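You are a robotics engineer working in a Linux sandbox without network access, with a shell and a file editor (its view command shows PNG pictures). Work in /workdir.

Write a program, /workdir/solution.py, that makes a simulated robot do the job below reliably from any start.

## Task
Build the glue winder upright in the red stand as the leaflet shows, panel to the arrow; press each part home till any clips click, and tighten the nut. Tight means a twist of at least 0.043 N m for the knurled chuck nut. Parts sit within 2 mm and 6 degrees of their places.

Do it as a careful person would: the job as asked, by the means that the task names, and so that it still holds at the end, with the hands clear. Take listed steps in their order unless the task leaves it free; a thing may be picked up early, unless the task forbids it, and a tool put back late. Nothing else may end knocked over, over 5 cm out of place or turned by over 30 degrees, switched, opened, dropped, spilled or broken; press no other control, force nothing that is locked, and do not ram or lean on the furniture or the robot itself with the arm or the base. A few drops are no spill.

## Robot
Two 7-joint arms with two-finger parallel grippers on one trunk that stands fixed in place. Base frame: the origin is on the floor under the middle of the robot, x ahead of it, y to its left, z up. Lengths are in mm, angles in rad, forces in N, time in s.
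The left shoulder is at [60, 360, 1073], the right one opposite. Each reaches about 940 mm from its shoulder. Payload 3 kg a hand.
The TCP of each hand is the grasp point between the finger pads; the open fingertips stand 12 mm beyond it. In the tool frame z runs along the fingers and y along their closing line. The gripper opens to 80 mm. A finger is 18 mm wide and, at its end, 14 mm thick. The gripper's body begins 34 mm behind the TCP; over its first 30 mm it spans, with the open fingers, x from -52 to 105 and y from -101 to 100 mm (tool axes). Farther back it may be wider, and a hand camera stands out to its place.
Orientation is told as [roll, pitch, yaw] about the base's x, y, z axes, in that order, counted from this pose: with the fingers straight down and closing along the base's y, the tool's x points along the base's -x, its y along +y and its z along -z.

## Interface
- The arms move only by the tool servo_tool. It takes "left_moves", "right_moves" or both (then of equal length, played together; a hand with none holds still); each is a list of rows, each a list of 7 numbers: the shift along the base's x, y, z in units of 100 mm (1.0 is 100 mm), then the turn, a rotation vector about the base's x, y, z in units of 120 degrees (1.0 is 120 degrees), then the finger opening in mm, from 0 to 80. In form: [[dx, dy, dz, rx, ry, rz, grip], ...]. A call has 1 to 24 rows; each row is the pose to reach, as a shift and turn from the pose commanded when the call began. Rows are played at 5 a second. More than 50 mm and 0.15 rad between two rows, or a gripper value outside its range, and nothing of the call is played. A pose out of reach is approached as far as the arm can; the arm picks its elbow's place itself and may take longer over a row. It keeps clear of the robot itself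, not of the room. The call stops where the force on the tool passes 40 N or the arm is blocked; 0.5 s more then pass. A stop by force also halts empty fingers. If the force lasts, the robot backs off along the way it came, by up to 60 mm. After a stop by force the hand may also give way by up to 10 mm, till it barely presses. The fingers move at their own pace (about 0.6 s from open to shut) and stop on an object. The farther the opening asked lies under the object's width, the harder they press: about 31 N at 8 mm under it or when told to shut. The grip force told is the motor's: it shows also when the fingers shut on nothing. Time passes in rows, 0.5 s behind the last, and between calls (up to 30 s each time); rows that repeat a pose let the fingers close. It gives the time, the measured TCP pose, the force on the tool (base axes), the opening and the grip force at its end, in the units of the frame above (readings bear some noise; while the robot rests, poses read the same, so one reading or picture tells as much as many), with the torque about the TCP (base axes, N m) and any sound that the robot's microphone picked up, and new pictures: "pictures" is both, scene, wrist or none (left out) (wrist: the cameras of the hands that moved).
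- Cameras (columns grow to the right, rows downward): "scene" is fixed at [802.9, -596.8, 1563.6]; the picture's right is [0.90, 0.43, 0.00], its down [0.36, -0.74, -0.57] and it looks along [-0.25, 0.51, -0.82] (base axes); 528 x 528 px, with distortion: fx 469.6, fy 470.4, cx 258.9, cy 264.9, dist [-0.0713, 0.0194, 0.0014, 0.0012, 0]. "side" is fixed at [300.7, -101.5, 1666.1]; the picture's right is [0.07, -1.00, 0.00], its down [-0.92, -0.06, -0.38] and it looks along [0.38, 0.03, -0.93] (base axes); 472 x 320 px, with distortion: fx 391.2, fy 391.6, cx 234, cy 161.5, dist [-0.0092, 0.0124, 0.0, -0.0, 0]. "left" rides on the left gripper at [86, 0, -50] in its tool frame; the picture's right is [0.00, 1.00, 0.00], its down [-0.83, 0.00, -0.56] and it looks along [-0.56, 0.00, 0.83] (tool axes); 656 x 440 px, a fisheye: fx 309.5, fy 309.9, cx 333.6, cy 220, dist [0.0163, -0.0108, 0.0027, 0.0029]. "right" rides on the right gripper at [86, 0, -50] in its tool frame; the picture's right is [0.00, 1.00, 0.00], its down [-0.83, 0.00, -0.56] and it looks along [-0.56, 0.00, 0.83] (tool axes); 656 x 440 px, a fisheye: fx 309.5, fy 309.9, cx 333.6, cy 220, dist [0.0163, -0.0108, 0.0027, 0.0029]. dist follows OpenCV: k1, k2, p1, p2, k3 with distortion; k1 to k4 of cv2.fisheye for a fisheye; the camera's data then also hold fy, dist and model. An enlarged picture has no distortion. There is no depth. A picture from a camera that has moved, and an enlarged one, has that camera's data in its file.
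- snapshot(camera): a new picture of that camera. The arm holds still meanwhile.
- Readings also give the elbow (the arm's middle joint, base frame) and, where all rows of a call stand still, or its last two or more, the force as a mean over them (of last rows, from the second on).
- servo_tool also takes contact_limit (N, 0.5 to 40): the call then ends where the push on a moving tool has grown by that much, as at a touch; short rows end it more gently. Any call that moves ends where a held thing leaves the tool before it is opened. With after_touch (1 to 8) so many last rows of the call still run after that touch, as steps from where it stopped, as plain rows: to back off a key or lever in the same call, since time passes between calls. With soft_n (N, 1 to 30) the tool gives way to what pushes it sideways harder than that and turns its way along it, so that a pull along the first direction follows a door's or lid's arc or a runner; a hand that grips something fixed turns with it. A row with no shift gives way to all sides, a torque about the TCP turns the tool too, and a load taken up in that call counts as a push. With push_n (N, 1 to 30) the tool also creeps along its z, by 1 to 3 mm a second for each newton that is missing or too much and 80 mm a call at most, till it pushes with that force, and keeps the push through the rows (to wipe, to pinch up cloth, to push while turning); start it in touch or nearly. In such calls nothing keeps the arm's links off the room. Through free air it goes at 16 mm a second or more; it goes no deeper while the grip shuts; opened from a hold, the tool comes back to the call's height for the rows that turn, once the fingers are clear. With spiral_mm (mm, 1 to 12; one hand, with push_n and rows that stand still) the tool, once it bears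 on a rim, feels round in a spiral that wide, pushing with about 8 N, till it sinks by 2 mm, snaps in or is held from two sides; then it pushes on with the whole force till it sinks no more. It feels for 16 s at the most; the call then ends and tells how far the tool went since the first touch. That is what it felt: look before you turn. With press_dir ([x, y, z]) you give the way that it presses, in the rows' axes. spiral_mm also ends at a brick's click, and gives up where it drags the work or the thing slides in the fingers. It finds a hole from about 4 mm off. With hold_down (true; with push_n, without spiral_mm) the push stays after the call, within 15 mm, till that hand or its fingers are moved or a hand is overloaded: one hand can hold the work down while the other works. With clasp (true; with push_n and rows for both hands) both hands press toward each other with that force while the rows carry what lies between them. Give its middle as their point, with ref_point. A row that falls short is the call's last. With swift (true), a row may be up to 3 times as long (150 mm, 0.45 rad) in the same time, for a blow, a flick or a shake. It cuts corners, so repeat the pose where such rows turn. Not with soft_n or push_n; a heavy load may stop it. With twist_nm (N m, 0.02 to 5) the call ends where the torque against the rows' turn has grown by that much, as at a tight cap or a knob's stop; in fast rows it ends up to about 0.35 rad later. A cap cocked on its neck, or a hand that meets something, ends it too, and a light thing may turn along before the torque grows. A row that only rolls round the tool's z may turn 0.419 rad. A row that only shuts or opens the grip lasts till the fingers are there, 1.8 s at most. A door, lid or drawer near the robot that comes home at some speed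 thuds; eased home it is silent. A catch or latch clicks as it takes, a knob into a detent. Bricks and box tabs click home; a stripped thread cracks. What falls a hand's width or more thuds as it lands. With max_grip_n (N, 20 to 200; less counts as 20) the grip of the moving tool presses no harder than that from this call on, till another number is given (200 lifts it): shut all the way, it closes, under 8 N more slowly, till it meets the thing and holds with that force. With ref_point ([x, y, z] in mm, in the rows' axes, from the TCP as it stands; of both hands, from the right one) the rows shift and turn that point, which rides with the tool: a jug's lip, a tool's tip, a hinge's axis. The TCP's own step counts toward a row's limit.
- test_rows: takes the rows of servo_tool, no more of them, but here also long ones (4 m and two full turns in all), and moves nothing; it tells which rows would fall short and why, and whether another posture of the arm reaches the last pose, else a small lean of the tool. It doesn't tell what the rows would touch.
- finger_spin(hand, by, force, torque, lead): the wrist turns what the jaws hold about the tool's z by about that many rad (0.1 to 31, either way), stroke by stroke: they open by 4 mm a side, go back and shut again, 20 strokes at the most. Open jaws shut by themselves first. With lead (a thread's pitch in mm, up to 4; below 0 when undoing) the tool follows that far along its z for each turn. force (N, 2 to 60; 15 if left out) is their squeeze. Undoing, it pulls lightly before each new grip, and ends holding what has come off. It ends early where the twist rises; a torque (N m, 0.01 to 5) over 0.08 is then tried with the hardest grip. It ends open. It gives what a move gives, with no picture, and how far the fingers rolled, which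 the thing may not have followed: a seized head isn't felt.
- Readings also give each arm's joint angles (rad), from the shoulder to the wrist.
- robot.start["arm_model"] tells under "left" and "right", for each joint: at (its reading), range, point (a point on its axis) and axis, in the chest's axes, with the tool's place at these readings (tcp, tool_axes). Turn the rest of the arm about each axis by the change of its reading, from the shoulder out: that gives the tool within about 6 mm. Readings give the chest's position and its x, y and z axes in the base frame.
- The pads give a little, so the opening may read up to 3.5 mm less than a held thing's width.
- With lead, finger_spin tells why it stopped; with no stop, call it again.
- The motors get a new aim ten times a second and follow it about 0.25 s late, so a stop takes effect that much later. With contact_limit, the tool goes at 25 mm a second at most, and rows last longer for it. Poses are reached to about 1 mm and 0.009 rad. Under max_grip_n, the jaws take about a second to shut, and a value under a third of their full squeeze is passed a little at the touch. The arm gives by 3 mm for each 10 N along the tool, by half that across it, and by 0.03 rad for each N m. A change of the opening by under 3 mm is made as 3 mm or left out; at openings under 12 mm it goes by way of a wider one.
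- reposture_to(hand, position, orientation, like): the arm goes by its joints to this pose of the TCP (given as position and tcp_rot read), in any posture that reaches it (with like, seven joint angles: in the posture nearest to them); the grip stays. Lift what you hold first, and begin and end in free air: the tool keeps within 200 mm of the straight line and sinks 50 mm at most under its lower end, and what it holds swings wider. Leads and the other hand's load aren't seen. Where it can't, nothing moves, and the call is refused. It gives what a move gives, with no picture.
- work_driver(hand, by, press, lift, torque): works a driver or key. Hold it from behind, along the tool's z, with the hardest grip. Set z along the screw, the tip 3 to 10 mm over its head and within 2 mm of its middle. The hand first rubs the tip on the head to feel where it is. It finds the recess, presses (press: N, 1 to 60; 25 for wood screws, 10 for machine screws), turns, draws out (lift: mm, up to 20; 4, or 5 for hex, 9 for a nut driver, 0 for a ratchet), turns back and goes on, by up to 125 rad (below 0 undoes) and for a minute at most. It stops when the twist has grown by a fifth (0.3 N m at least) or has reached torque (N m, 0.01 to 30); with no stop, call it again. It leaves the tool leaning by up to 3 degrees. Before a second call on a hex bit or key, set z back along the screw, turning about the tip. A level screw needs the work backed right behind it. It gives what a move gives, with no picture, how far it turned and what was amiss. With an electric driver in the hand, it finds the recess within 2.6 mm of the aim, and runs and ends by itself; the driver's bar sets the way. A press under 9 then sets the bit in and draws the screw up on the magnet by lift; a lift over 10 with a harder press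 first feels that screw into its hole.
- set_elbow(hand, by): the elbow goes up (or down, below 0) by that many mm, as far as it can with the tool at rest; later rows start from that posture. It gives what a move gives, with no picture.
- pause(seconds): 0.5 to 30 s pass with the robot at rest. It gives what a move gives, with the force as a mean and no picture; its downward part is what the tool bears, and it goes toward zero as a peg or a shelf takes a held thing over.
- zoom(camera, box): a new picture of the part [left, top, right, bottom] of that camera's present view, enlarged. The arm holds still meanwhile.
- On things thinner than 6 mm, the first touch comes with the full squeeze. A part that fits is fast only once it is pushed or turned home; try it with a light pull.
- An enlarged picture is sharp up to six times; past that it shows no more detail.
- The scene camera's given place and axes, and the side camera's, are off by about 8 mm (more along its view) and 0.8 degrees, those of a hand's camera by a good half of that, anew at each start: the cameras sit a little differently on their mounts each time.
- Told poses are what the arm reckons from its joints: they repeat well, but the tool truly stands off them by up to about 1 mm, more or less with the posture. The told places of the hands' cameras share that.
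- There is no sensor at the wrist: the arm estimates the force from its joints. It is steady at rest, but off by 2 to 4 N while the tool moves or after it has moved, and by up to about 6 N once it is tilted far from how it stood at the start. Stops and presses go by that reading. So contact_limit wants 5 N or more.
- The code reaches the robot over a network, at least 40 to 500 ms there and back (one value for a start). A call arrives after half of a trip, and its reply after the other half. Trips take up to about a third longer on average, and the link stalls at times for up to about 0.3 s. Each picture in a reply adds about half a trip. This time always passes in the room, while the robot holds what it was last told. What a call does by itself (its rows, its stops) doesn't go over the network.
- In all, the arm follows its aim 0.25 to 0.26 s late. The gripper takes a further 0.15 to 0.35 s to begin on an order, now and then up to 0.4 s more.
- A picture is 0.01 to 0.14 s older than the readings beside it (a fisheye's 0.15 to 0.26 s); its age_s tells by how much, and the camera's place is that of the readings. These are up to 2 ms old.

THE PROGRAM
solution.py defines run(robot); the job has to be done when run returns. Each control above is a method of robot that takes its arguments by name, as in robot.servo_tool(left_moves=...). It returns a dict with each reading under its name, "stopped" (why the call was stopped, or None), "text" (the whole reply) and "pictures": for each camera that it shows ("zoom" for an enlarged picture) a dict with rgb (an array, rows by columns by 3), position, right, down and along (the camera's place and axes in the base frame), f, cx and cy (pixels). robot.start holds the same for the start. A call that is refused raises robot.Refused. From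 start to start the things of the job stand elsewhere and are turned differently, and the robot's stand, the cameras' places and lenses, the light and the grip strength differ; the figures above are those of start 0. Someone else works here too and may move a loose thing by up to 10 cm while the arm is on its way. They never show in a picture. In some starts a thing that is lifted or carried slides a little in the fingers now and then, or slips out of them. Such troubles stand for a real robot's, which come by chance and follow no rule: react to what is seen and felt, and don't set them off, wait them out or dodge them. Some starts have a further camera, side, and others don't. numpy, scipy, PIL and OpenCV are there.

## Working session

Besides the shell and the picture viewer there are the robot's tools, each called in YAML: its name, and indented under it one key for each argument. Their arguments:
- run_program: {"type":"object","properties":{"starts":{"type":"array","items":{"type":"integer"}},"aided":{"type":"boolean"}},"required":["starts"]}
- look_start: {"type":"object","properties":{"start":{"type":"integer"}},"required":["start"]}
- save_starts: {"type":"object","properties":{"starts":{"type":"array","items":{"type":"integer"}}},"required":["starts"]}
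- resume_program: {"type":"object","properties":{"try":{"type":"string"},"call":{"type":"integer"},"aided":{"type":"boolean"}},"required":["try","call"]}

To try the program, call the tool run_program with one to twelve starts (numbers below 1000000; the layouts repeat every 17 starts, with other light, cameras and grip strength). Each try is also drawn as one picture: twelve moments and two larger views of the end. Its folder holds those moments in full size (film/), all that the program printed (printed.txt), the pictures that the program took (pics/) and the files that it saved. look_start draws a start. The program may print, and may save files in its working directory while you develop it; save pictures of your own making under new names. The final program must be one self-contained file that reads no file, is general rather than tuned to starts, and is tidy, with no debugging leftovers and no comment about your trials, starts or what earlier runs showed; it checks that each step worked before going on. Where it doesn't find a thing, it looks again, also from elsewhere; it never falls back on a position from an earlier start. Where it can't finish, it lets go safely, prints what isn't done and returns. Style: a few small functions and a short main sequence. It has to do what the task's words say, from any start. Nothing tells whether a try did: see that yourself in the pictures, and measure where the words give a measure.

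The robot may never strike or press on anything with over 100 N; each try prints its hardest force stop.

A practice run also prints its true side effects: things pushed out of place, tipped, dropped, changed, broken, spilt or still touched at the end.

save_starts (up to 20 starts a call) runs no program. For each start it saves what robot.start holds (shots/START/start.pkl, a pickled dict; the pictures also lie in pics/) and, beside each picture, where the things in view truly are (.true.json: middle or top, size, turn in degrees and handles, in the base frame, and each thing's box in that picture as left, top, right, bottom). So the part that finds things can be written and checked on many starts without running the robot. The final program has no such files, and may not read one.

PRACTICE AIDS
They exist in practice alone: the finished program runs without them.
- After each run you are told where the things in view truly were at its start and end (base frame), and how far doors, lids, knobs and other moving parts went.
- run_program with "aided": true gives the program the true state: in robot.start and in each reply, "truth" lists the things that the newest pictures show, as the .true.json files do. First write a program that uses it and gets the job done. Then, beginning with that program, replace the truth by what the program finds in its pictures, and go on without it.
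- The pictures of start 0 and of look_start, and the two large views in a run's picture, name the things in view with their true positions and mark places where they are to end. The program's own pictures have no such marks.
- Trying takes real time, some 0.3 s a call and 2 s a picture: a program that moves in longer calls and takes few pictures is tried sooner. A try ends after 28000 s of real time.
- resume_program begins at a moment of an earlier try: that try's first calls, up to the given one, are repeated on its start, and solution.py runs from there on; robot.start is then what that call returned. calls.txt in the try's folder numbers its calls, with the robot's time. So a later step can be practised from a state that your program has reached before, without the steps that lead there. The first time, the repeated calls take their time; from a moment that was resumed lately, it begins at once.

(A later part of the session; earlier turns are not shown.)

```bash
cd /workdir; cat src/a_head.py src/b_shape.py src/c_models.py src/c_parts.py
```

```text
"""Builds the glue winder in the red stand, part by part, as its leaflet shows.

Every part has a small 3D model. Its pose is found by fitting the model's edges to enlarged pictures of the
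hand cameras. One hand carries a part, the other one looks on, and each step is checked before the next begins.
Lengths are in mm, forces in N, and poses are 4 x 4 matrices in the base frame.
"""
import itertools
from dataclasses import dataclass, replace

import cv2
import numpy as np
from scipy.spatial import cKDTree
from scipy.spatial.transform import Rotation

X, Y, Z = np.eye(3)


class Trouble(Exception):
    """A step did not work."""


# ---------------------------------------------------------------- poses

def pose(at=(0, 0, 0), rot=np.eye(3)):
    matrix = np.eye(4)
    matrix[:3, :3], matrix[:3, 3] = rot, at
    return matrix


def shift(x=0.0, y=0.0, z=0.0):
    return pose((x, y, z))


def turn(axis, degrees):
    return pose(rot=Rotation.from_rotvec(np.radians(degrees) * np.asarray(axis, float)).as_matrix())


def nudge(step):
    """The pose for a shift and a rotation vector, six numbers in all."""
    return pose(step[:3], Rotation.from_rotvec(step[3:]).as_matrix())


def inverse(p):
    return pose(-p[:3, :3].T @ p[:3, 3], p[:3, :3].T)


def apply(p, points):
    return np.asarray(points, float) @ p[:3, :3].T + p[:3, 3]


def unit(v):
    v = np.asarray(v, float)
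    return v / (np.linalg.norm(v, axis=-1, keepdims=True) + 1e-12)


def rotvec(a, b):
    """The rotation vector that turns pose a into pose b, in the base's axes."""
    return Rotation.from_matrix(b[:3, :3] @ a[:3, :3].T).as_rotvec()


def angle(a, b):
    return np.degrees(np.linalg.norm(rotvec(a, b)))


def distance(a, b):
    return np.linalg.norm(a[:3, 3] - b[:3, 3])


def heading(v):
    return np.degrees(np.arctan2(v[1], v[0]))


# ---------------------------------------------------------------- shapes

# The ranges of hue (degrees), saturation and brightness in which each colour may show.
COLOURS = {
    "red": ((-12, 12), (0.3, 1), (0.15, 1)), "copper": ((10, 32), (0.24, 1), (0.2, 1)),
    "orange": ((17, 35), (0.33, 1), (0.12, 1)), "gold": ((38, 62), (0.26, 1), (0.12, 1)),
    "green": ((125, 180), (0.25, 1), (0.08, 1)), "blue": ((212, 232), (0.45, 1), (0.22, 1)),
    "black": ((-30, 330), (0, 0.5), (0, 0.33)), "white": ((-30, 330), (0, 0.15), (0.25, 1)),
    "steel": ((-30, 330), (0, 0.38), (0.3, 1)), "grey": ((-30, 330), (0, 0.38), (0.2, 1)),
    "any": ((-30, 330), (0, 1), (0, 1)),
}


def outline(z, a, b=None, r=None):
    """28 points round a rounded rectangle a x b at height z, or round a circle of diameter a."""
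    b, r = (a, a / 2) if b is None else (b, r)
    arc = np.radians(np.arange(4)[:, None] * 90 + np.linspace(0, 90, 7)).ravel()
    corner = np.repeat([[1, 1], [-1, 1], [-1, -1], [1, -1]], 7, axis=0) * (a / 2 - r, b / 2 - r)
    return np.c_[corner + r * np.c_[np.cos(arc), np.sin(arc)], np.full(28, float(z))]


def solid(*profile, at=np.eye(4)):
    """A skin over outlines, listed from the bottom's middle outward and up; a word sets the colour from there on."""
    rings, colours, colour = [], [], None
    for item in profile:
        if isinstance(item, str):
            colour = item
        else:
            rings.append(apply(at, outline(*item) if isinstance(item, tuple) else item))
            colours.append(colour)
    return np.array(rings), colours[1:]


def patch(colour, corners, at):
    """A flat, printed mark with these corners (anticlockwise), just over the plane z = 0 of the pose."""
    ring = np.asarray(corners, float)[np.arange(28) * len(corners) // 28, :2]
    return solid(colour, np.c_[ring, np.zeros(28)], np.tile([*ring.mean(axis=0), 0], (28, 1)), at=at @ shift(z=0.05))


class Shape:
    """The triangles of some solids, with dots on their faces and points on all edges that may show in a picture."""

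    def __init__(self, *solids, spacing=1.0, dots=300):
        triangles, self.colours, edges = [], [], []
        for rings, colours in solids:
            ahead = np.roll(rings, -1, axis=1)
            normals = unit(np.cross(ahead[1:] - rings[:-1], rings[1:] - ahead[:-1]))
            for i, colour in enumerate(colours):
                for corners in ((rings[i], ahead[i], ahead[i + 1]), (rings[i], ahead[i + 1], rings[i + 1])):
                    band = np.stack(corners, axis=1)
                    band = band[np.linalg.norm(np.cross(band[:, 1] - band[:, 0], band[:, 2] - band[:, 0]), axis=1) > 1e-6]
                    triangles.append(band)
                    self.colours += [colour] * len(band)
                real = np.flatnonzero(np.linalg.norm(normals[i], axis=1) > 0.5)
                edges += [(rings[i, k], rings[i + 1, k], normals[i, j], normals[i, k], False)
                          for j, k in zip(np.roll(real, 1), real)]
            for i in range(len(rings)):
                below, above = max(i - 1, 0), min(i, len(colours) - 1)
                border = below == above or colours[below] != colours[above]
                edges += [(p, q, m, n, border) for p, q, m, n in zip(rings[i], ahead[i], normals[below], normals[above])]
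        self.triangles, self.colours = np.concatenate(triangles), np.array(self.colours)
        self.low, self.high = self.triangles.min(axis=(0, 1)), self.triangles.max(axis=(0, 1))
        self.middle, self.radius = (self.low + self.high) / 2, np.linalg.norm(self.high - self.low) / 2
        self._sample([e for e in edges if np.linalg.norm(e[1] - e[0]) > 1e-3], spacing)
        self._sprinkle(dots)
        self.sketches = {}

    def _sprinkle(self, count):
        first, second, third = self.triangles.transpose(1, 0, 2)
        normals = np.cross(second - first, third - first)
        areas = np.cumsum(np.linalg.norm(normals, axis=1))
        face = np.searchsorted(areas, (np.arange(count) + 0.5) / count * areas[-1])
        shares = np.random.default_rng(0).dirichlet([1, 1, 1], count)
        self.dots, self.normals = np.einsum("nk,nkj->nj", shares, self.triangles[face]), unit(normals[face])
        self.dot_colours = np.array([list(COLOURS).index(colour) for colour in self.colours[face]])

    def _sample(self, edges, spacing):
        start, end, first, second, border = map(np.array, zip(*edges))
        length = np.linalg.norm(end - start, axis=1)
        count = np.ceil(length / spacing).astype(int)
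        edge = np.repeat(np.arange(len(count)), count)
        share = (np.arange(len(edge)) - np.repeat(np.cumsum(count) - count, count) + 0.5) / count[edge]
        self.points = start[edge] + share[:, None] * (end - start)[edge]
        self.tangents, self.lengths = unit(end - start)[edge], (length / count)[edge]
        self.sides = np.stack([first[edge], second[edge]])
        self.marked = (border | (np.sum(first * second, axis=1) < 0.8))[edge]

    def first_hits(self, eye, rays):
        """How far along each ray from the eye the shape is met, in ray lengths, and on which triangle."""
        corners = self.triangles - eye
        walls = np.cross(corners[:, [2, 0, 1]], corners[:, [1, 2, 0]])
        volume = np.sum(walls[:, 0] * corners[:, 0], axis=1)
        facing = np.flatnonzero(volume > 1e-6)
        if not len(facing):
            return np.full(len(rays), np.inf), np.zeros(len(rays), int)
        shares = [rays @ (walls[facing, k] / volume[facing, None]).T for k in range(3)]
        nearness = np.where((shares[0] >= 0) & (shares[1] >= 0) & (shares[2] >= 0), sum(shares), 0)
        return 1 / np.maximum(nearness.max(axis=1), 1e-9), facing[nearness.argmax(axis=1)]

    def edges_from(self, eye):
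        """The numbers of the edge points that show from the eye, and how much each counts."""
        facing = np.sum(self.sides * (eye - self.points), axis=2) > 0
        rim = facing[0] != facing[1]
        chosen = np.flatnonzero(rim | (self.marked & facing[0]))
        chosen = chosen[~self.hides(eye, self.points[chosen])]
        return chosen, self.lengths[chosen] * np.where(rim[chosen], 1, 0.5)

    def dots_from(self, eye):
        chosen = np.flatnonzero(np.sum(unit(eye - self.dots) * self.normals, axis=1) > 0.2)
        return chosen[~self.hides(eye, self.dots[chosen])]

    def sketch_from(self, eye):
        """Fewer edge points with their weights, and dots, as they show from about there; kept for the next time."""
        away = np.linalg.norm(eye - self.middle)
        key = (*np.round(7 * (eye - self.middle) / away), np.round(np.log(away)))
        if key not in self.sketches:
            chosen, weights = self.edges_from(eye)
            shares = np.searchsorted(np.cumsum(weights), (np.arange(160) + 0.5) / 160 * weights.sum())
            kept, counts = np.unique(chosen[shares], return_counts=True)
            self.sketches[key] = kept, counts, self.dots_from(eye)
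        return self.sketches[key]

    def hides(self, eye, points):
        rays = points - eye
        return (1 - self.first_hits(eye, rays)[0]) * np.linalg.norm(rays, axis=1) > 0.25


@dataclass(eq=False)
class Thing:
    """A shape at a pose."""
    shape: Shape
    pose: np.ndarray

    @property
    def middle(self):
        return apply(self.pose, self.shape.middle)

    @property
    def dots(self):
        return apply(self.pose, self.shape.dots)

    def hides(self, eye, points):
        back = inverse(self.pose)
        eye, points = apply(back, eye), apply(back, points)
        rays = unit(points - eye)
        near = np.linalg.norm(np.cross(rays, self.shape.middle - eye), axis=1) < self.shape.radius
        hidden = np.zeros(len(points), bool)
        if near.any():
            hidden[near] = self.shape.hides(eye, points[near])
        return hidden


# ---------------------------------------------------------------- the kit and the gripper

def slab(z, wide, near, far):
    return outline(z, wide, far - near, 0) + (0, (near + far) / 2, 0)


def block(low, high, colour="steel"):
    size, foot = np.subtract(high, low), np.add(high, low)[:2] / 2
    return solid(colour, (0, 0), (0, *size[:2], 0), (size[2], *size[:2], 0), (size[2], 0), at=shift(*foot, low[2]))


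def post(x, y, width, height):
    return solid("any", (0, width), (height, width), (height, 0), at=shift(x, y))


def at_pins(*profile):
    return [solid(*profile, at=shift(x=x)) for x in (-10.6, 10.6)]


def housing_shape():
    tube, bore, front = (32, 26, 4), (28.8, 22.8, 2.5), shift(y=-13) @ turn(X, 90)
    ribs = [item for z in np.arange(5.1, 21, 3) for item in ((z - 0.3, *tube), "any", (z + 0.3, *tube), "grey")]
    return Shape(solid("grey", (0, *bore), (0, *tube), *ribs, (90, *tube), (90, *bore), "any", (0, *bore)),
                 patch("black", [(-10, 25), (10, 25), (10, 84), (-10, 84)], front),
                 *[patch("blue", outline(0, 10), front @ shift(y=z, z=0.3)) for z in (33, 74)], dots=900)


STAND = Shape(
    solid("red", (0, 70, 70, 6.1), (12.45, 70, 70, 6.1), (13.25, 68.4, 68.4, 5.3), (13.25, 44.6, 38.6, 10.1),
          (19.25, 44.6, 38.6, 10.1), (19.25, 32.45, 26.45, 4), (13.3, 32.45, 26.45, 4), (13.3, 0)),
    patch("white", [(-26, -22.1), (-19, -32.2), (-12, -22.1)], shift(z=13.25)), dots=900)

SHAPES = {
    "tail piece": Shape(solid(
        "black", (0, 0), (0, 32, 26, 4), (6.1, 32, 26, 4), (7.1, 30, 24, 3), (7.1, 28.4, 22.4, 2.7),
        (13.1, 28.4, 22.4, 2.7), (13.1, 25.9, 19.9, 1.5), (7.1, 25.9, 19.9, 1.5), (7.1, 0))),
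    "contact board": Shape(solid(
        "blue", (0, 0), (0, 24.95, 19.15, 0.6), (2.3, 24.95, 19.15, 0.6), (2.3, 8.8), "steel", (3, 5.3), (3.2, 0))),
    "cell sleeve": Shape(
        solid("white", (0, 17), (0, 25, 18.75, 0.5), (27.1, 25, 18.75, 0.5), (27.1, 17), (0, 17)),
        *at_pins("white", (27.1, 2.45), (40.4, 2.45), (41.8, 1), (41.8, 0))),
    "cell": Shape(solid(
        "green", (0, 0), (0, 16.45), (27.75, 16.45), "red", (32.3, 16.45), (32.3, 6), "steel", (33.8, 6), (33.8, 0))),
    "control board": Shape(
        solid("green", (0, 0), (0, 26.6, 19.4, 0.7), (2.45, 26.6, 19.4, 0.7), (2.45, 8, 8, 0),
              "black", (2.75, 8, 8, 0), (2.75, 0)),
        *at_pins("green", (2.45, 3), (0, 3))),
    "motor mount": Shape(
        solid("orange", (0, 0), (0, 26.4, 19.25, 1.15), (13.9, 26.4, 19.25, 1.15), (13.9, 16, 12.5, 1),
              (5, 16, 12.5, 1), (5, 0)),
        *at_pins("orange", (13.9, 3.05), (0, 3.05))),
    "motor": Shape(solid(
        "black", (0, 0), (0, 15.45, 12.05, 3.5), (2.5, 15.45, 12.05, 3.5), "steel", (20.35, 15.45, 12.05, 3.5),
        (20.85, 14.45, 11.05, 3), (20.85, 4), "gold", (22.85, 4), (22.85, 0))),
    "gearbox": Shape(solid(
        "gold", (0, 0), (0, 18.4, 14.9, 2.7), (18.35, 18.4, 14.9, 2.7), (18.35, 3),
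        "steel", (42.3, 3), (43.4, 1.6), (43.4, 0))),
    "bearing": Shape(solid(
        "steel", (0, 4.8), (0, 12.7), (5.2, 12.7), (5.2, 10.05), "blue", (5.2, 6.55), "steel", (5.2, 4.8), (0, 4.8))),
    "housing": housing_shape(),
    "nose piece": Shape(solid(
        "black", (0, 4.4), (0, 28.3, 22.25, 3), (5.85, 28.3, 22.25, 3), (5.85, 32, 26, 4), (9.9, 32, 26, 4),
        (10.9, 30, 24, 3), (10.9, 10.3), "steel", (10.9, 4.4), "black", (0, 4.4))),
    "chuck body": Shape(solid(
        "gold", (0, 5), (0, 12.65), (10, 12.65), (10, 9.1), (18.7, 9.1), (18.7, 5.5), (0, 5))),
    "collet": Shape(solid(
        "steel", (0, 0), (0, 4.9), (9.45, 4.9), "copper", (9.45, 6.3), (13.15, 6.3), (13.15, 3.85), (11, 2.2), (11, 0))),
    "rod": Shape(solid("steel", (0, 0), (0, 1.86), (89.7, 1.86), (94.2, 1.45), (94.2, 0))),
    "nut": Shape(solid("blue", (0, 9), (0, 15.95), (15.6, 15.95), (15.6, 5.6), (14.6, 3), (0, 9))),
}

FINGER = Shape(
    solid("black", slab(-4.9, 0, 5, 5), slab(-4.9, 17.1, 0, 9.45), slab(10.45, 17.1, 0, 9.45), slab(12.5, 10.65, 0, 9.45),
          slab(12.5, 0, 5, 5)),
    solid("white", slab(-4.9, 17.1, 9.45, 14.4), slab(10.45, 17.1, 9.45, 14.2), slab(12.5, 10.65, 9.45, 14.2),
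          slab(12.5, 0, 12, 12)),
    solid("white", slab(-37.2, 19.7, 17.8, 28.4), slab(-22.05, 21, 17.4, 25.1), slab(-4.9, 17.1, 8.15, 15.65)),
    solid("white", slab(-37.2, 19.7, 11.5, 17.8), slab(-23.2, 21, 11.5, 17.4), slab(-22.05, 20.3, 12.7, 17.4),
          slab(-22.05, 0, 15, 15)), spacing=0.7)
PAD = np.array([[-8.7, 0, -4.7], [-8.7, 0, 10.3], [-5.8, 0, 12.55], [5.8, 0, 12.55], [8.7, 0, 10.3], [8.7, 0, -4.7]])
HAND = np.array([[(-21, -102, -100), (21, 102, -34)], [(-53, -20, -78), (-20, 20, -41)], [(70, -14, -84), (97, 14, -46)],
                 [(97, -14, -78), (108, 14, -55)], [(20, -9, -100), (80, 9, -66)], [(-46, -46, -150), (46, 46, -100)]], float)
PALM = Shape(*[block(*box) for box in HAND[:5]], spacing=50)

ROD_IN_HOLDER = Shape(solid("grey", (0, 13), (24, 13), (24, 3)), solid("any", (24, 1.86), (94.2, 1.86), (94.2, 0)))
BOLTS = Shape(block((-11, -53, 0), (11, 53, 3)), *[post(0, y, 9, 7) for y in (-44.5, 44.5)], dots=500)
BOARD = Shape(solid("any", (0, 140, 260, 6), (5, 140, 260, 6), (5, 0)), spacing=4)
POSTS = {"left board": Shape(post(35, -98, 12, 12.5), post(-35, 30, 12, 12.5), dots=150),
         "right board": Shape(post(-35, -97, 10, 12.5), post(35, -97, 16, 10), post(35, -38, 17, 12), post(-35, 97, 13, 29))}
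LEAFLET = Shape(solid("white", (-2, 0), (-2, 420, 326, 0), (0, 420, 326, 0), (0, 0), at=turn(X, 54) @ shift(y=163)),
                spacing=8, dots=2500)
NEXT_KIT = Shape(block((268, -95, 0), (480, 98, 20)),
                 solid("any", slab(0, 440, 168, 400), slab(270, 440, 364, 400), at=shift(x=488)), spacing=100, dots=4000)

UPRIGHT, UPSIDE_DOWN, ON_FRONT, ON_BACK, ON_SIDE = np.eye(4), turn(X, 180), turn(X, 90), turn(X, -90), turn(Y, 90)


@dataclass(eq=False)
class Part:
    """What the leaflet tells of a part. Heights on it count from its bottom, those in the build from the stand's foot."""
    name: str
    colour: str  # by which it is sought
    seat: float  # the height of its bottom over that of its last gate
    gates: dict  # the parts that guide it on its way down, each with the height on it where that begins
    tips: tuple  # the heights on it at which the fingertips may end, the best first
    top: float  # the height up to which the pads can hold it
    sides: tuple = ()  # the turns of a hand that closes along its y at which it fits the fingers; none if it is round
    press: float = 8.0
    drop: float = 0.0  # how far over its seat it is let go, where the fingers can't follow it
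    rests: tuple = (UPRIGHT,)  # how it is likely to lie
    mark: float = None  # the height up to which it catches the eye, if not all of it does

    @property
    def shape(self):
        return SHAPES[self.name]

    @property
    def base(self):
        return list(self.gates)[-1]

    def width(self, side):
        """How wide it is between the pads of a hand that is turned by side."""
        corners = self.shape.triangles.reshape(-1, 3)
        return 2 * np.max(corners[corners[:, 2] > self.tips[0]] @ turn(Z, side)[:3, 1])

    def stances(self, tumbled):
        """The rests and yaws in which to look for it: the likely ones, or all if it may have tumbled."""
        rests = (UPRIGHT, UPSIDE_DOWN, ON_FRONT, *((ON_BACK, ON_SIDE) if self.sides else ())) if tumbled else self.rests
        count = int(np.clip(self.shape.radius, 12, 30))
        return [(rest, 180 * i / count) for rest in rests
                for i in range(2 * count if abs(rest[2, 2]) < 0.5 else count if self.sides else 1)]


ACROSS_Y, EITHER_WAY = (0, 180), (0, 180, 90, 270)
PARTS = {part.name: part for part in [
    Part("tail piece", "black", 14.1, {"stand": 19.25}, (8.6,), 13.1, EITHER_WAY),
    Part("contact board", "blue", 7.1, {"tail piece": 13.1}, (0.4,), 2.3, ACROSS_Y, drop=6),
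    Part("cell sleeve", "white", 9.5, {"tail piece": 13.1}, (12, 19, 5), 27.1, EITHER_WAY, rests=(ON_FRONT,)),
    Part("cell", "green", 0.8, {"cell sleeve": 27.1}, (28.5, 8), 32.3, rests=(UPRIGHT, ON_FRONT)),
    Part("control board", "green", 34.0, {"cell sleeve": 41.8}, (-2.5, 0), 2.45, ACROSS_Y),
    Part("motor mount", "orange", 37.0, {"cell sleeve": 41.8}, (2, 9), 13.9, EITHER_WAY),
    Part("motor", "steel", 5.1, {"motor mount": 13.9}, (10.5, 15), 20.4, EITHER_WAY),
    Part("gearbox", "gold", 15.5, {"motor": 22.85}, (3, 14), 18.3, EITHER_WAY),
    Part("bearing", "blue", 18.4, {"gearbox": 43.4}, (0.8,), 5.2),
    Part("housing", "grey", 7.1, {"gearbox": 18.35, "motor mount": 13.9, "tail piece": 13.1}, (64, 40, 10), 90,
         EITHER_WAY, rests=(ON_FRONT, ON_BACK), mark=24),
    Part("nose piece", "black", 84.15, {"gearbox": 43.4, "housing": 90}, (6.6,), 10.4, EITHER_WAY),
    Part("chuck body", "gold", 35.0, {"gearbox": 43.4}, (0.8,), 10, rests=(ON_FRONT,)),
    Part("collet", "copper", 9.3, {"chuck body": 18.7}, (10.2,), 13.1),
    Part("rod", "steel", 1.0, {"collet": 13.15}, (66, 40), 94),
    Part("nut", "blue", 10.0, {"rod": 94.2, "chuck body": 18.7}, (3, 9), 15.6),
]}
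```

```bash
cd /workdir; cat src/d_vision.py src/d_wsearch.py src/e_arm.py
```

```text
# ---------------------------------------------------------------- seeing

SLANTS = 8


def colour_maps(rgb):
    """For each colour, how well each pixel agrees with it, from 0 to 1."""
    hue, saturation, brightness = cv2.split(cv2.cvtColor(np.clip(rgb / 255, 0, 1), cv2.COLOR_RGB2HSV))
    channels = ((hue + 30) % 360 - 30, 8), (saturation, 0.12), (brightness, 0.08)
    return [np.prod([np.clip(1 + np.minimum(values - low, high - values) / soft, 0, 1)
                     for (values, soft), (low, high) in zip(channels, ranges)], axis=0) for ranges in COLOURS.values()]


def edge_maps(image):
    """For each slant, how clearly an edge of that slant passes by each pixel, from 0 to 1."""
    right, down = cv2.Sobel(image, -1, 1, 0) / 8, cv2.Sobel(image, -1, 0, 1) / 8
    slants = np.arange(SLANTS, dtype=np.float32) * np.pi / SLANTS
    slopes = np.array([np.linalg.norm(right * np.cos(a) + down * np.sin(a), axis=2) for a in slants])
    edges = np.maximum(slopes - 1.5 * np.roll(slopes, SLANTS // 2, axis=0) - 0.004, 0) / (slopes + 0.03)
    return [cv2.GaussianBlur(each, (0, 0), 0.8) for each in edges]


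class View:
    """An enlarged picture, the camera's pose on what carries it, and the things that may stand in its way."""

    def __init__(self, picture, carrier, mount, screens=()):
        self.focal, self.centre = picture["f"], np.array([picture["cx"], picture["cy"]])
        self.carrier, self.mount, self.screens = carrier, Thing(None, mount), list(screens)
        self.image = cv2.GaussianBlur(np.log(picture["rgb"].astype(np.float32) + 25), (0, 0), 1.0)
        self.maps = {}

    @property
    def camera(self):
        return self.carrier @ self.mount.pose

    @property
    def eye(self):
        return self.camera[:3, 3]

    def pixels(self, points):
        local = apply(inverse(self.camera), points)
        return local[..., :2] / np.maximum(local[..., 2:], 1) * self.focal + self.centre

    def point_at(self, pixel, height):
        ray = self.camera[:3, :3] @ np.r_[(pixel - self.centre) / self.focal, 1]
        return self.eye + ray * (height - self.eye[2]) / min(ray[2], -0.05)

    def scale(self, point):
        """Pixels per mm at this point."""
        return self.focal / max((point - self.eye) @ self.camera[:3, 2], 1)

    def shows(self, points, thing=None):
        """Which of these points (of the thing) lie in the picture with nothing in their way."""
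        pixels = self.pixels(points)
        shown = np.all((pixels > 4) & (pixels < np.array(self.image.shape[1::-1]) - 5), axis=1)
        for screen in self.screens:
            if thing is None or screen.shape is not thing.shape:
                shown[shown] = ~screen.hides(self.eye, points[shown])
        return shown

    def edges(self, thing):
        """The numbers of the thing's edge points that show, and how much each counts."""
        chosen, weights = thing.shape.edges_from(apply(inverse(thing.pose), self.eye))
        shown = self.shows(apply(thing.pose, thing.shape.points[chosen]), thing)
        return chosen[shown], weights[shown]

    def trace(self, thing, chosen):
        """These edge points in the room and in the picture, and the way across each edge in the picture."""
        points = apply(thing.pose, thing.shape.points[chosen])
        pixels = self.pixels(points)
        along = self.pixels(points + 0.01 * thing.shape.tangents[chosen] @ thing.pose[:3, :3].T) - pixels
        return points, pixels, unit(along[:, ::-1] * (1, -1))

    def nearest_edges(self, pixels, across, width):
        """How many pixels across from each place the picture has its best edge, and how sure that is (0 to 1)."""
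        steps = np.arange(-int(3 * width) - 3, int(3 * width) + 4)
        lines = pixels[:, None] + steps[None, :, None] * across[:, None]
        beside = across[:, None, ::-1] * (2, -2)
        profile = sum(cv2.remap(self.image, (lines + k * beside).astype(np.float32), None, cv2.INTER_LINEAR,
                                borderMode=cv2.BORDER_REPLICATE) for k in (-1, 0, 1)) / 3
        slope = np.linalg.norm(profile[:, 2:] - profile[:, :-2], axis=2)
        before, here, after = slope[:, :-2], slope[:, 1:-1], slope[:, 2:]
        offsets = steps[2:-2] + np.clip((before - after) / np.minimum(2 * (before - 2 * here + after), -1e-9), -0.5, 0.5)
        peaks = (here >= before) & (here > after) & (here > 0.02)
        sure = peaks * here / (here + 0.08) * np.exp(-(offsets / width) ** 2 / 2)
        return offsets[np.arange(len(pixels)), sure.argmax(axis=1)], sure.max(axis=1)

    def evidence(self, grain):
        """The edge and colour maps of the picture, shrunk by about this many pixels to one, and the exact factor."""
        shrink = min(1.0, 1.5 ** -np.round(np.log(grain) / np.log(1.5)))
        if shrink not in self.maps:
            small = cv2.resize(self.image, None, fx=shrink, fy=shrink, interpolation=cv2.INTER_AREA)
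            self.maps[shrink] = (np.array(edge_maps(small) + colour_maps(np.exp(small) - 25)) * 255).astype(np.uint8)
        return self.maps[shrink], shrink

    def colour_dots(self, thing, chosen):
        """The pixels, maps and weights of those of these dots that show; each colour counts about the same."""
        points = apply(thing.pose, thing.shape.dots[chosen])
        shown = self.shows(points, thing)
        colours = thing.shape.dot_colours[chosen][shown]
        weights = 1 / (np.bincount(colours, minlength=1)[colours] + 3)
        return self.pixels(points[shown]), SLANTS + colours, weights / max(weights.sum(), 1e-9)

    def colour_share(self, thing):
        """How well the picture has the thing's colours where they belong, from 0 to 1."""
        pixels, layers, weights = self.colour_dots(thing, thing.shape.dots_from(apply(inverse(thing.pose), self.eye)))
        if not len(pixels):
            return 0.0
        rgb = np.exp(self.image[tuple(np.round(pixels[:, ::-1]).astype(int).T)]) - 25
        return np.array(colour_maps(rgb[None]))[layers - SLANTS, 0, np.arange(len(rgb))] @ weights

    def match(self, thing, reach, grain=0.35):
        """How well the thing fits the picture at best when shifted by up to reach (mm), and that shift in pixels."""
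        chosen, counts, dots = thing.shape.sketch_from(apply(inverse(thing.pose), self.eye))
        points, pixels, across = self.trace(thing, chosen)
        shown = self.shows(points, thing)
        if shown.sum() < 6:
            return 0.0, np.zeros(2)
        slants = np.round(np.arctan2(across[:, 1], across[:, 0]) / np.pi * SLANTS).astype(int) % SLANTS
        dot_pixels, dot_layers, dot_weights = self.colour_dots(thing, dots)
        scale = self.scale(thing.middle)
        maps, shrink = self.evidence(grain * scale)
        span = int(reach * scale * shrink) + 1
        cells = np.round((np.r_[pixels[shown], dot_pixels] + 0.5) * shrink - 0.5).astype(int)[:, ::-1]
        low, high = cells.min(axis=0) - span, cells.max(axis=0) + span + 1
        piece = np.pad(maps[:, max(low[0], 0):high[0], max(low[1], 0):high[1]],
                       [(0, 0), *np.maximum(np.c_[-low, high - maps.shape[1:]], 0)])
        windows = np.lib.stride_tricks.sliding_window_view(piece, (2 * span + 1, 2 * span + 1), axis=(1, 2))
        windows = windows[(np.r_[slants[shown], dot_layers], *(cells - low - span).T)]
        edges = np.einsum("n,nij->ij", (counts[shown] / counts[shown].sum()).astype(np.float32), windows[:shown.sum()])
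        colours = np.einsum("n,nij->ij", dot_weights.astype(np.float32), windows[shown.sum():])
        scores = edges / 255 * (0.3 + 0.7 * colours / 255) * np.sqrt(counts[shown].sum() / counts.sum())
        best = np.unravel_index(scores.argmax(), scores.shape)
        return scores[best], (np.array(best[::-1]) - span) / shrink


def slack(frame, shifts, degrees):
    """How far a pose may be off, along and about the axes of a frame."""
    return frame, np.r_[np.broadcast_to(shifts, 3), np.radians(np.broadcast_to(degrees, 3))]


def levers(frame, points, ways):
    """How far points move along these ways for each shift and turn of the frame."""
    return np.c_[ways @ frame[:3, :3], np.cross(points - frame[:3, 3], ways) @ frame[:3, :3]]


def fit(sights, loose, reaches=(), widths=(0.5, 0.4, 0.3, 0.2, 0.15, 0.1, 0.1)):
    """Moves the loose things and camera mounts till the edges of each (view, thing) lie on those of the picture.

    First each thing is matched as a whole within the reaches, then edge by edge within the widths.
    Gives for each sight the share of its edges that was found, or nan where it hardly shows."""
    columns = {item: slice(6 * i, 6 * i + 6) for i, item in enumerate(loose)}
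    stiffness = np.concatenate([spread for _, spread in loose.values()]) ** -2.0
    moved = np.zeros(len(stiffness))
    for round_, width in enumerate((*reaches, *widths), -len(reaches)):
        if round_ in (-len(reaches), 0, 4):
            edges = [view.edges(thing) for view, thing in sights]
        normal, pull, shares = np.diag(stiffness), -stiffness * moved, np.full(len(sights), np.nan)
        for i, ((view, thing), (chosen, weights)) in enumerate(zip(sights, edges)):
            if len(chosen) < 6:
                continue
            points, pixels, across = view.trace(thing, chosen)
            scale = view.scale(points.mean(axis=0))
            if round_ < 0:
                score, offset = view.match(thing, width, max(min(width / 8, 0.35), width / 25))
                reach, offsets, sure = 1.5 * scale, across @ offset, np.full(len(chosen), score ** 2)
            else:
                reach = max(width * scale, 0.7)
                offsets, sure = view.nearest_edges(pixels, across, reach)
            ways = np.c_[across, -np.sum(across * (pixels - view.centre), axis=1) / view.focal] @ view.camera[:3, :3].T
            slopes = np.zeros((len(chosen), len(moved)))
            if thing in loose:
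                slopes[:, columns[thing]] = levers(loose[thing][0], points, ways)
            if view.mount in loose:
                slopes[:, columns[view.mount]] = -levers(view.carrier @ loose[view.mount][0], points, ways)
            weighted = slopes.T * sure * weights * (scale / (2 * reach)) ** 2
            normal, pull = normal + weighted @ slopes, pull + weighted @ offsets / scale
            shares[i] = sure @ weights / weights.sum()
        step = np.linalg.solve(normal, pull)
        moved += step
        for item, (frame, _) in loose.items():
            item.pose = frame @ nudge(step[columns[item]]) @ inverse(frame) @ item.pose
    return shares


def lock_on(sights, loose, reach):
    """A fit from that far off. It is made twice, as it may first catch on the edges next to the right ones."""
    fit(sights, loose, (reach, 2.5), (0.5, 0.4, 0.3))
    return fit(sights, loose, (1.2,), (0.25, 0.2, 0.15, 0.1, 0.1))


# ---------------------------------------------------------------- finding things

def resting(shape, rest, yaw, at):
    """The shape with its weight over the point and its lowest spot at that height."""
    dots = apply(turn(Z, yaw) @ rest, shape.dots)
    return Thing(shape, shift(*(at - np.r_[dots[:, :2].mean(axis=0), dots[:, 2].min()])) @ turn(Z, yaw) @ rest)


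def turned(thing, degrees):
    """The thing, turned about the vertical through its middle."""
    return Thing(thing.shape, pose(thing.middle) @ turn(Z, degrees) @ pose(-thing.middle) @ thing.pose)


def likely_places(view, size, colour, height):
    """Points at this height where the picture has the colour and edges that run in more than one direction."""
    scale = view.scale(view.point_at(np.array(view.image.shape[1::-1]) / 2, height))
    maps, shrink = view.evidence(0.7 * scale)
    blurred = np.array([cv2.GaussianBlur(np.float32(each) / 255, (0, 0), size * scale * shrink)
                        for each in (*maps[:SLANTS], maps[SLANTS + list(COLOURS).index(colour)])])
    heat = np.minimum(blurred[:SLANTS // 2], blurred[SLANTS // 2:SLANTS]).mean(axis=0) * np.minimum(blurred[-1] * 8, 1)
    peaks = np.argwhere((heat == cv2.dilate(heat, np.ones((9, 9)))) & (heat > 0.006))
    places = np.reshape([view.point_at((peak[::-1] + 0.5) / shrink, height)
                         for peak in peaks[np.argsort(-heat[tuple(peaks.T)])]], (-1, 3))
    return places[view.shows(places)]


def best_match(view, things, reach, grain):
    """That of the things which fits the view best when shifted level by up to reach, so shifted, with its score."""
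    (score, offset), thing = max(((view.match(thing, reach, grain), thing) for thing in things), key=lambda pair: pair[0][0])
    place = view.point_at(view.pixels(thing.middle) + offset, thing.middle[2])
    return score, Thing(thing.shape, pose(place - thing.middle) @ thing.pose)


def confirm(thing, views, play=(3, 3, 8), lean=6):
    """Fits the thing to all views that show it, the first one first, and tells how well it shows in them."""
    def loose():
        return {thing: slack(pose(thing.middle), play, (lean, lean, 6))}

    fit([(views[0], thing)], loose(), widths=(1.2, 0.8, 0.6, 0.4))
    views = [view for view in views if view.shows(thing.dots[::5], thing).mean() > 0.6]
    if not views:
        return 0.0
    cameras = {view.mount: slack(view.mount.pose, 0.5, 0.05) for view in views}
    shares = fit([(view, thing) for view in views], {**loose(), **cameras}, (np.max(play), 2))
    for mount, (was, _) in cameras.items():
        mount.pose = was
    return np.mean(np.nan_to_num(shares) * [view.colour_share(thing) for view in views]) * (1 if len(views) > 1 else 0.8)


def search(views, shape, colour, stances, height, allowed=lambda point: True, effort=1, mark=None):
    """The likeliest poses of the shape in these views, for some (rest, yaw), each with its score and the best first.

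    The mark is the height up to which it catches the eye, if not all of it does."""
    things, matches, found = [resting(shape, rest, yaw, height * Z) for rest, yaw in stances], [], []
    striking = shape.dots if mark is None else shape.dots[shape.dots[:, 2] < mark]
    spots = [apply(thing.pose, striking.mean(axis=0)) for thing in things]
    size = np.linalg.norm(apply(things[-1].pose, striking)[:, :2].std(axis=0))
    for view in views:
        places = filter(allowed, likely_places(view, np.clip(size / 2, 3, 9), colour, height))
        for place in itertools.islice(places, effort * max(3, 20 // len(stances))):
            there = [Thing(shape, pose(view.point_at(view.pixels(place), spot[2]) - spot) @ thing.pose)
                     for spot, thing in zip(spots, things)]
            matches.append((*best_match(view, there, 4 + size, max(size / 20, 0.6)), view))
    for score, thing, view in sorted(matches, key=lambda match: -match[0])[:6 * effort]:
        if score > 0.15 and not any(good > 0.45 and np.linalg.norm(thing.middle - other.middle) < 12 for good, other in found):
            found.append((confirm(thing, [view] + [other for other in views if other is not view]), thing))
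    return sorted(found, key=lambda pair: -pair[0])


# ---------------------------------------------------------------- the arms

DOWNWARD = pose(rot=np.diag([-1.0, 1.0, -1.0]))


def swing_and_roll(tool):
    """A tool's orientation as a roll about the vertical, then a swing (a rotation vector) away from straight down."""
    swing = unit(np.cross(-Z, tool[:3, 2])) * np.arccos(np.clip(-tool[2, 2], -1, 1))
    return np.r_[swing, heading(Rotation.from_rotvec(-swing).apply(-tool[:3, 0]))]


def path(start, goal, height=None, whole_turns=0, speed=45.0):
    """Poses a row apart, eased at both ends: straight, or up to a height, across and down."""
    first, last = np.r_[start[:3, 3], swing_and_roll(start)], np.r_[goal[:3, 3], swing_and_roll(goal)]
    last[6] = first[6] + (last[6] - first[6] + 180) % 360 - 180 + 360 * whole_turns
    corners = np.array([first, first, last, last])
    if height is not None:
        corners[1:3, 2] = np.maximum(corners[1:3, 2], height)
    legs = np.diff(corners, axis=0)
    turns = np.hypot(np.linalg.norm(legs[:, 3:6], axis=1), np.radians(legs[:, 6]))
    times = np.r_[0, np.cumsum(np.maximum(np.linalg.norm(legs[:, :3], axis=1) / speed, turns / 0.125) + 1e-6)]
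    count = int(np.ceil(times[-1] + (1.0 if times[-1] > 0.4 else 0)))
    steps = np.minimum(np.minimum(np.arange(count) + 1, count - np.arange(count)) / 2, 1)
    rows = np.array([np.interp(np.cumsum(steps) / steps.sum() * times[-1], times, column) for column in corners.T]).T
    return [nudge(row[:6]) @ turn(Z, row[6]) @ DOWNWARD for row in rows]


class Chain:
    """The joints of one arm."""

    def __init__(self, start, side):
        model, chest = start["arm_model"][side], pose(start["chest position"], np.transpose(start["chest axes"]))
        self.zero, (low, high) = np.array(model["at"]), np.transpose(model["range"])
        self.low, self.high = low + (0.1, 0.1, 0.1, 0.6, 0.1, 0.1, 0.12), high - 0.12
        self.points, self.axes = apply(chest, model["point"]), unit(model["axis"]) @ chest[:3, :3].T
        self.tool = chest @ pose(model["tcp"], np.transpose(model["tool_axes"]))

    def forward(self, joints):
        """The tool's pose, and a point and the axis of each joint."""
        link, points, axes = np.eye(4), [], []
        turns = Rotation.from_rotvec(self.axes * (joints - self.zero)[:, None]).as_matrix()
        for point, axis, rot in zip(self.points, self.axes, turns):
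            points.append(apply(link, point))
            axes.append(link[:3, :3] @ axis)
            link = link @ pose(point - rot @ point, rot)
        return link @ self.tool, np.array(points), np.array(axes)

    def solve(self, goal, joints, tries=12):
        """Joint angles near these that reach the goal with some room to spare, or None."""
        for _ in range(tries):
            tool, points, axes = self.forward(joints)
            error = np.r_[(goal[:3, 3] - tool[:3, 3]) / 300, rotvec(tool, goal)]
            if np.abs(error).max() < 0.004:
                return joints
            slopes = np.r_[np.cross(axes, tool[:3, 3] - points).T / 300, axes.T]
            ease = np.clip(np.minimum(joints - self.low, self.high - joints) / 0.5, 0.2, 1) ** 2
            step = ease * (slopes.T @ np.linalg.solve(slopes * ease @ slopes.T + 1e-3 * np.eye(6), error))
            joints = np.clip(joints + step * min(1, 0.5 / np.abs(step).max()), self.low, self.high)
        return None

    def reach(self, goal):
        """Joint angles that reach the goal with the elbow up, or None."""
        if np.linalg.norm(apply(goal, -207 * Z) - self.points[0]) > 810:
            return None
        facing, middle = np.radians(heading(goal[:3, 3] - self.points[0])), (self.low[6] + self.high[6]) / 2
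        roll = (facing + np.radians(swing_and_roll(goal)[3]) - middle + np.pi) % (2 * np.pi) - np.pi + middle
        return self.solve(goal, np.clip([facing, 0.6, 0, 1.9, 0, 0.65, roll], self.low, self.high), tries=25)

    def balls(self, joints, with_hand=False):
        """Middles and radii of balls that cover the arm from the shoulder to the flange, or to the fingers."""
        tool, points, axes = self.forward(joints)
        shoulder, elbow, wrist = points[[0, 3, 4]]
        ends = [(0, 0, -215), (0, 0, -150), (0, -55, -65), (0, 55, -65), (70, 0, -70), (0, 0, -20)][:6 if with_hand else 2]
        middles = np.array([*np.linspace(shoulder, elbow, 3), *np.linspace(elbow, wrist, 5)[1:4], wrist + 60 * axes[5],
                            wrist - 60 * axes[5], *apply(tool, ends)])
        return middles, np.array([90, 90, 90, 75, 75, 80, 62, 62, 62, 58, 58, 58, 50, 55][:len(middles)])


class Arm:
    """One arm with its gripper and its hand camera."""

    def __init__(self, robot, side):
        self.robot, self.side, self.chain = robot, side, Chain(robot.start, side)
        self.lens = robot.start["pictures"][side]
        self.read(robot.start)
        self.aim, self.grip, self.load = self.tool, 80.0, None
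        axes = np.transpose([self.lens[key] for key in ("right", "down", "along")])
        self.mount = inverse(self.tool) @ pose(self.lens["position"], Rotation.from_matrix(axes).as_matrix())
        self.home = pose(self.chain.points[0] + (300, 90 * np.sign(self.chain.points[0, 1]), -20)) @ DOWNWARD

    def read(self, reply):
        at, rot, self.width, force, joints = (reply[f"{self.side}_{key}"] for key in (
            "position", "tcp_rot", "gripper_width", "contact_force", "joint angles"))
        self.tool = pose(at, Rotation.from_euler("xyz", rot).as_matrix()) @ DOWNWARD
        self.force, self.joints, self.reply = np.array(force), np.array(joints), reply

    def play(self, poses, grip=None, rest=0, **options):
        """Aims at the poses, one a row, and rests for some rows. Gives the reason if it was stopped."""
        self.grip = self.grip if grip is None else float(np.clip(grip, 0, 80))
        poses = [*poses, *poses[-1:] * rest]
        while poses:
            count = len(poses) if len(poses) <= 22 else 18
            rows = [[*((p - self.aim)[:3, 3] / 100).tolist(), *(rotvec(self.aim, p) / np.radians(120)).tolist(), self.grip]
                    for p in poses[:count]]
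            self.read(self.robot.servo_tool(**{f"{self.side}_moves": rows}, **options))
            if self.reply["stopped"]:
                self.aim = self.tool
                return self.reply["stopped"]
            self.aim, poses = poses[count - 1], poses[count:]
        return None

    def go(self, poses, grip=None, rest=0, **options):
        """As play, where nothing should stop the arm."""
        if self.play(poses, grip, rest, **options):
            raise Trouble(f"the {self.side} arm was {self.reply['stopped']}")

    def set_grip(self, opening, rest=1, **options):
        self.go([self.aim], opening, rest, **options)

    def aim_for(self, tool):
        """The aim that brings the tool to this pose, given how far it stands off its aim now."""
        return tool @ inverse(self.tool) @ self.aim

    def home_in(self, tool, grip=None):
        """Goes slowly and straight to the pose. A last small roll makes the arm finish even its shortest step."""
        aim = shift(z=2) @ tool
        for _ in range(4):
            self.go([*path(self.aim, aim @ turn(Z, 1.2), speed=4), aim], grip, rest=1, contact_limit=8)
            if distance(self.tool, tool) < 0.35:
                break
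            aim = pose((self.aim + tool - self.tool)[:3, 3], tool[:3, :3])

    def effort(self, tool):
        """A cost that is low for poses near the shoulder with the camera on the robot's side."""
        out = tool[:3, 3] - self.chain.points[0]
        return np.linalg.norm(out) / 500 + 0.2 * tool[:3, 0] @ unit(out)

    def fingers(self):
        return [Thing(FINGER, self.tool @ turn(Z, side) @ shift(y=self.width / 2)) for side in (0, 180)]

    def zoom(self, point, radius):
        """An enlarged picture of a ball round a point."""
        x, y, z = apply(inverse(self.tool @ self.mount), point)
        slant, lens = np.arctan2(np.hypot(x, y), z), self.lens
        slant *= 1 + sum(k * slant ** (2 * i + 2) for i, k in enumerate(lens["dist"]))
        middle = np.array([lens["cx"], lens["cy"]]) + lens["f"] * slant * unit([x, y])
        size = np.array(lens["rgb"].shape[1::-1])
        half = np.clip(lens["f"] * np.arctan(radius / np.linalg.norm([x, y, z])), 30, size.min() / 2 - 1)
        middle = np.clip(middle, half, size - half - 1)
        box = np.round(np.r_[middle - half, middle + half]).astype(int).tolist()
        return self.robot.zoom(camera=self.side, box=box)["pictures"]["zoom"]
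```

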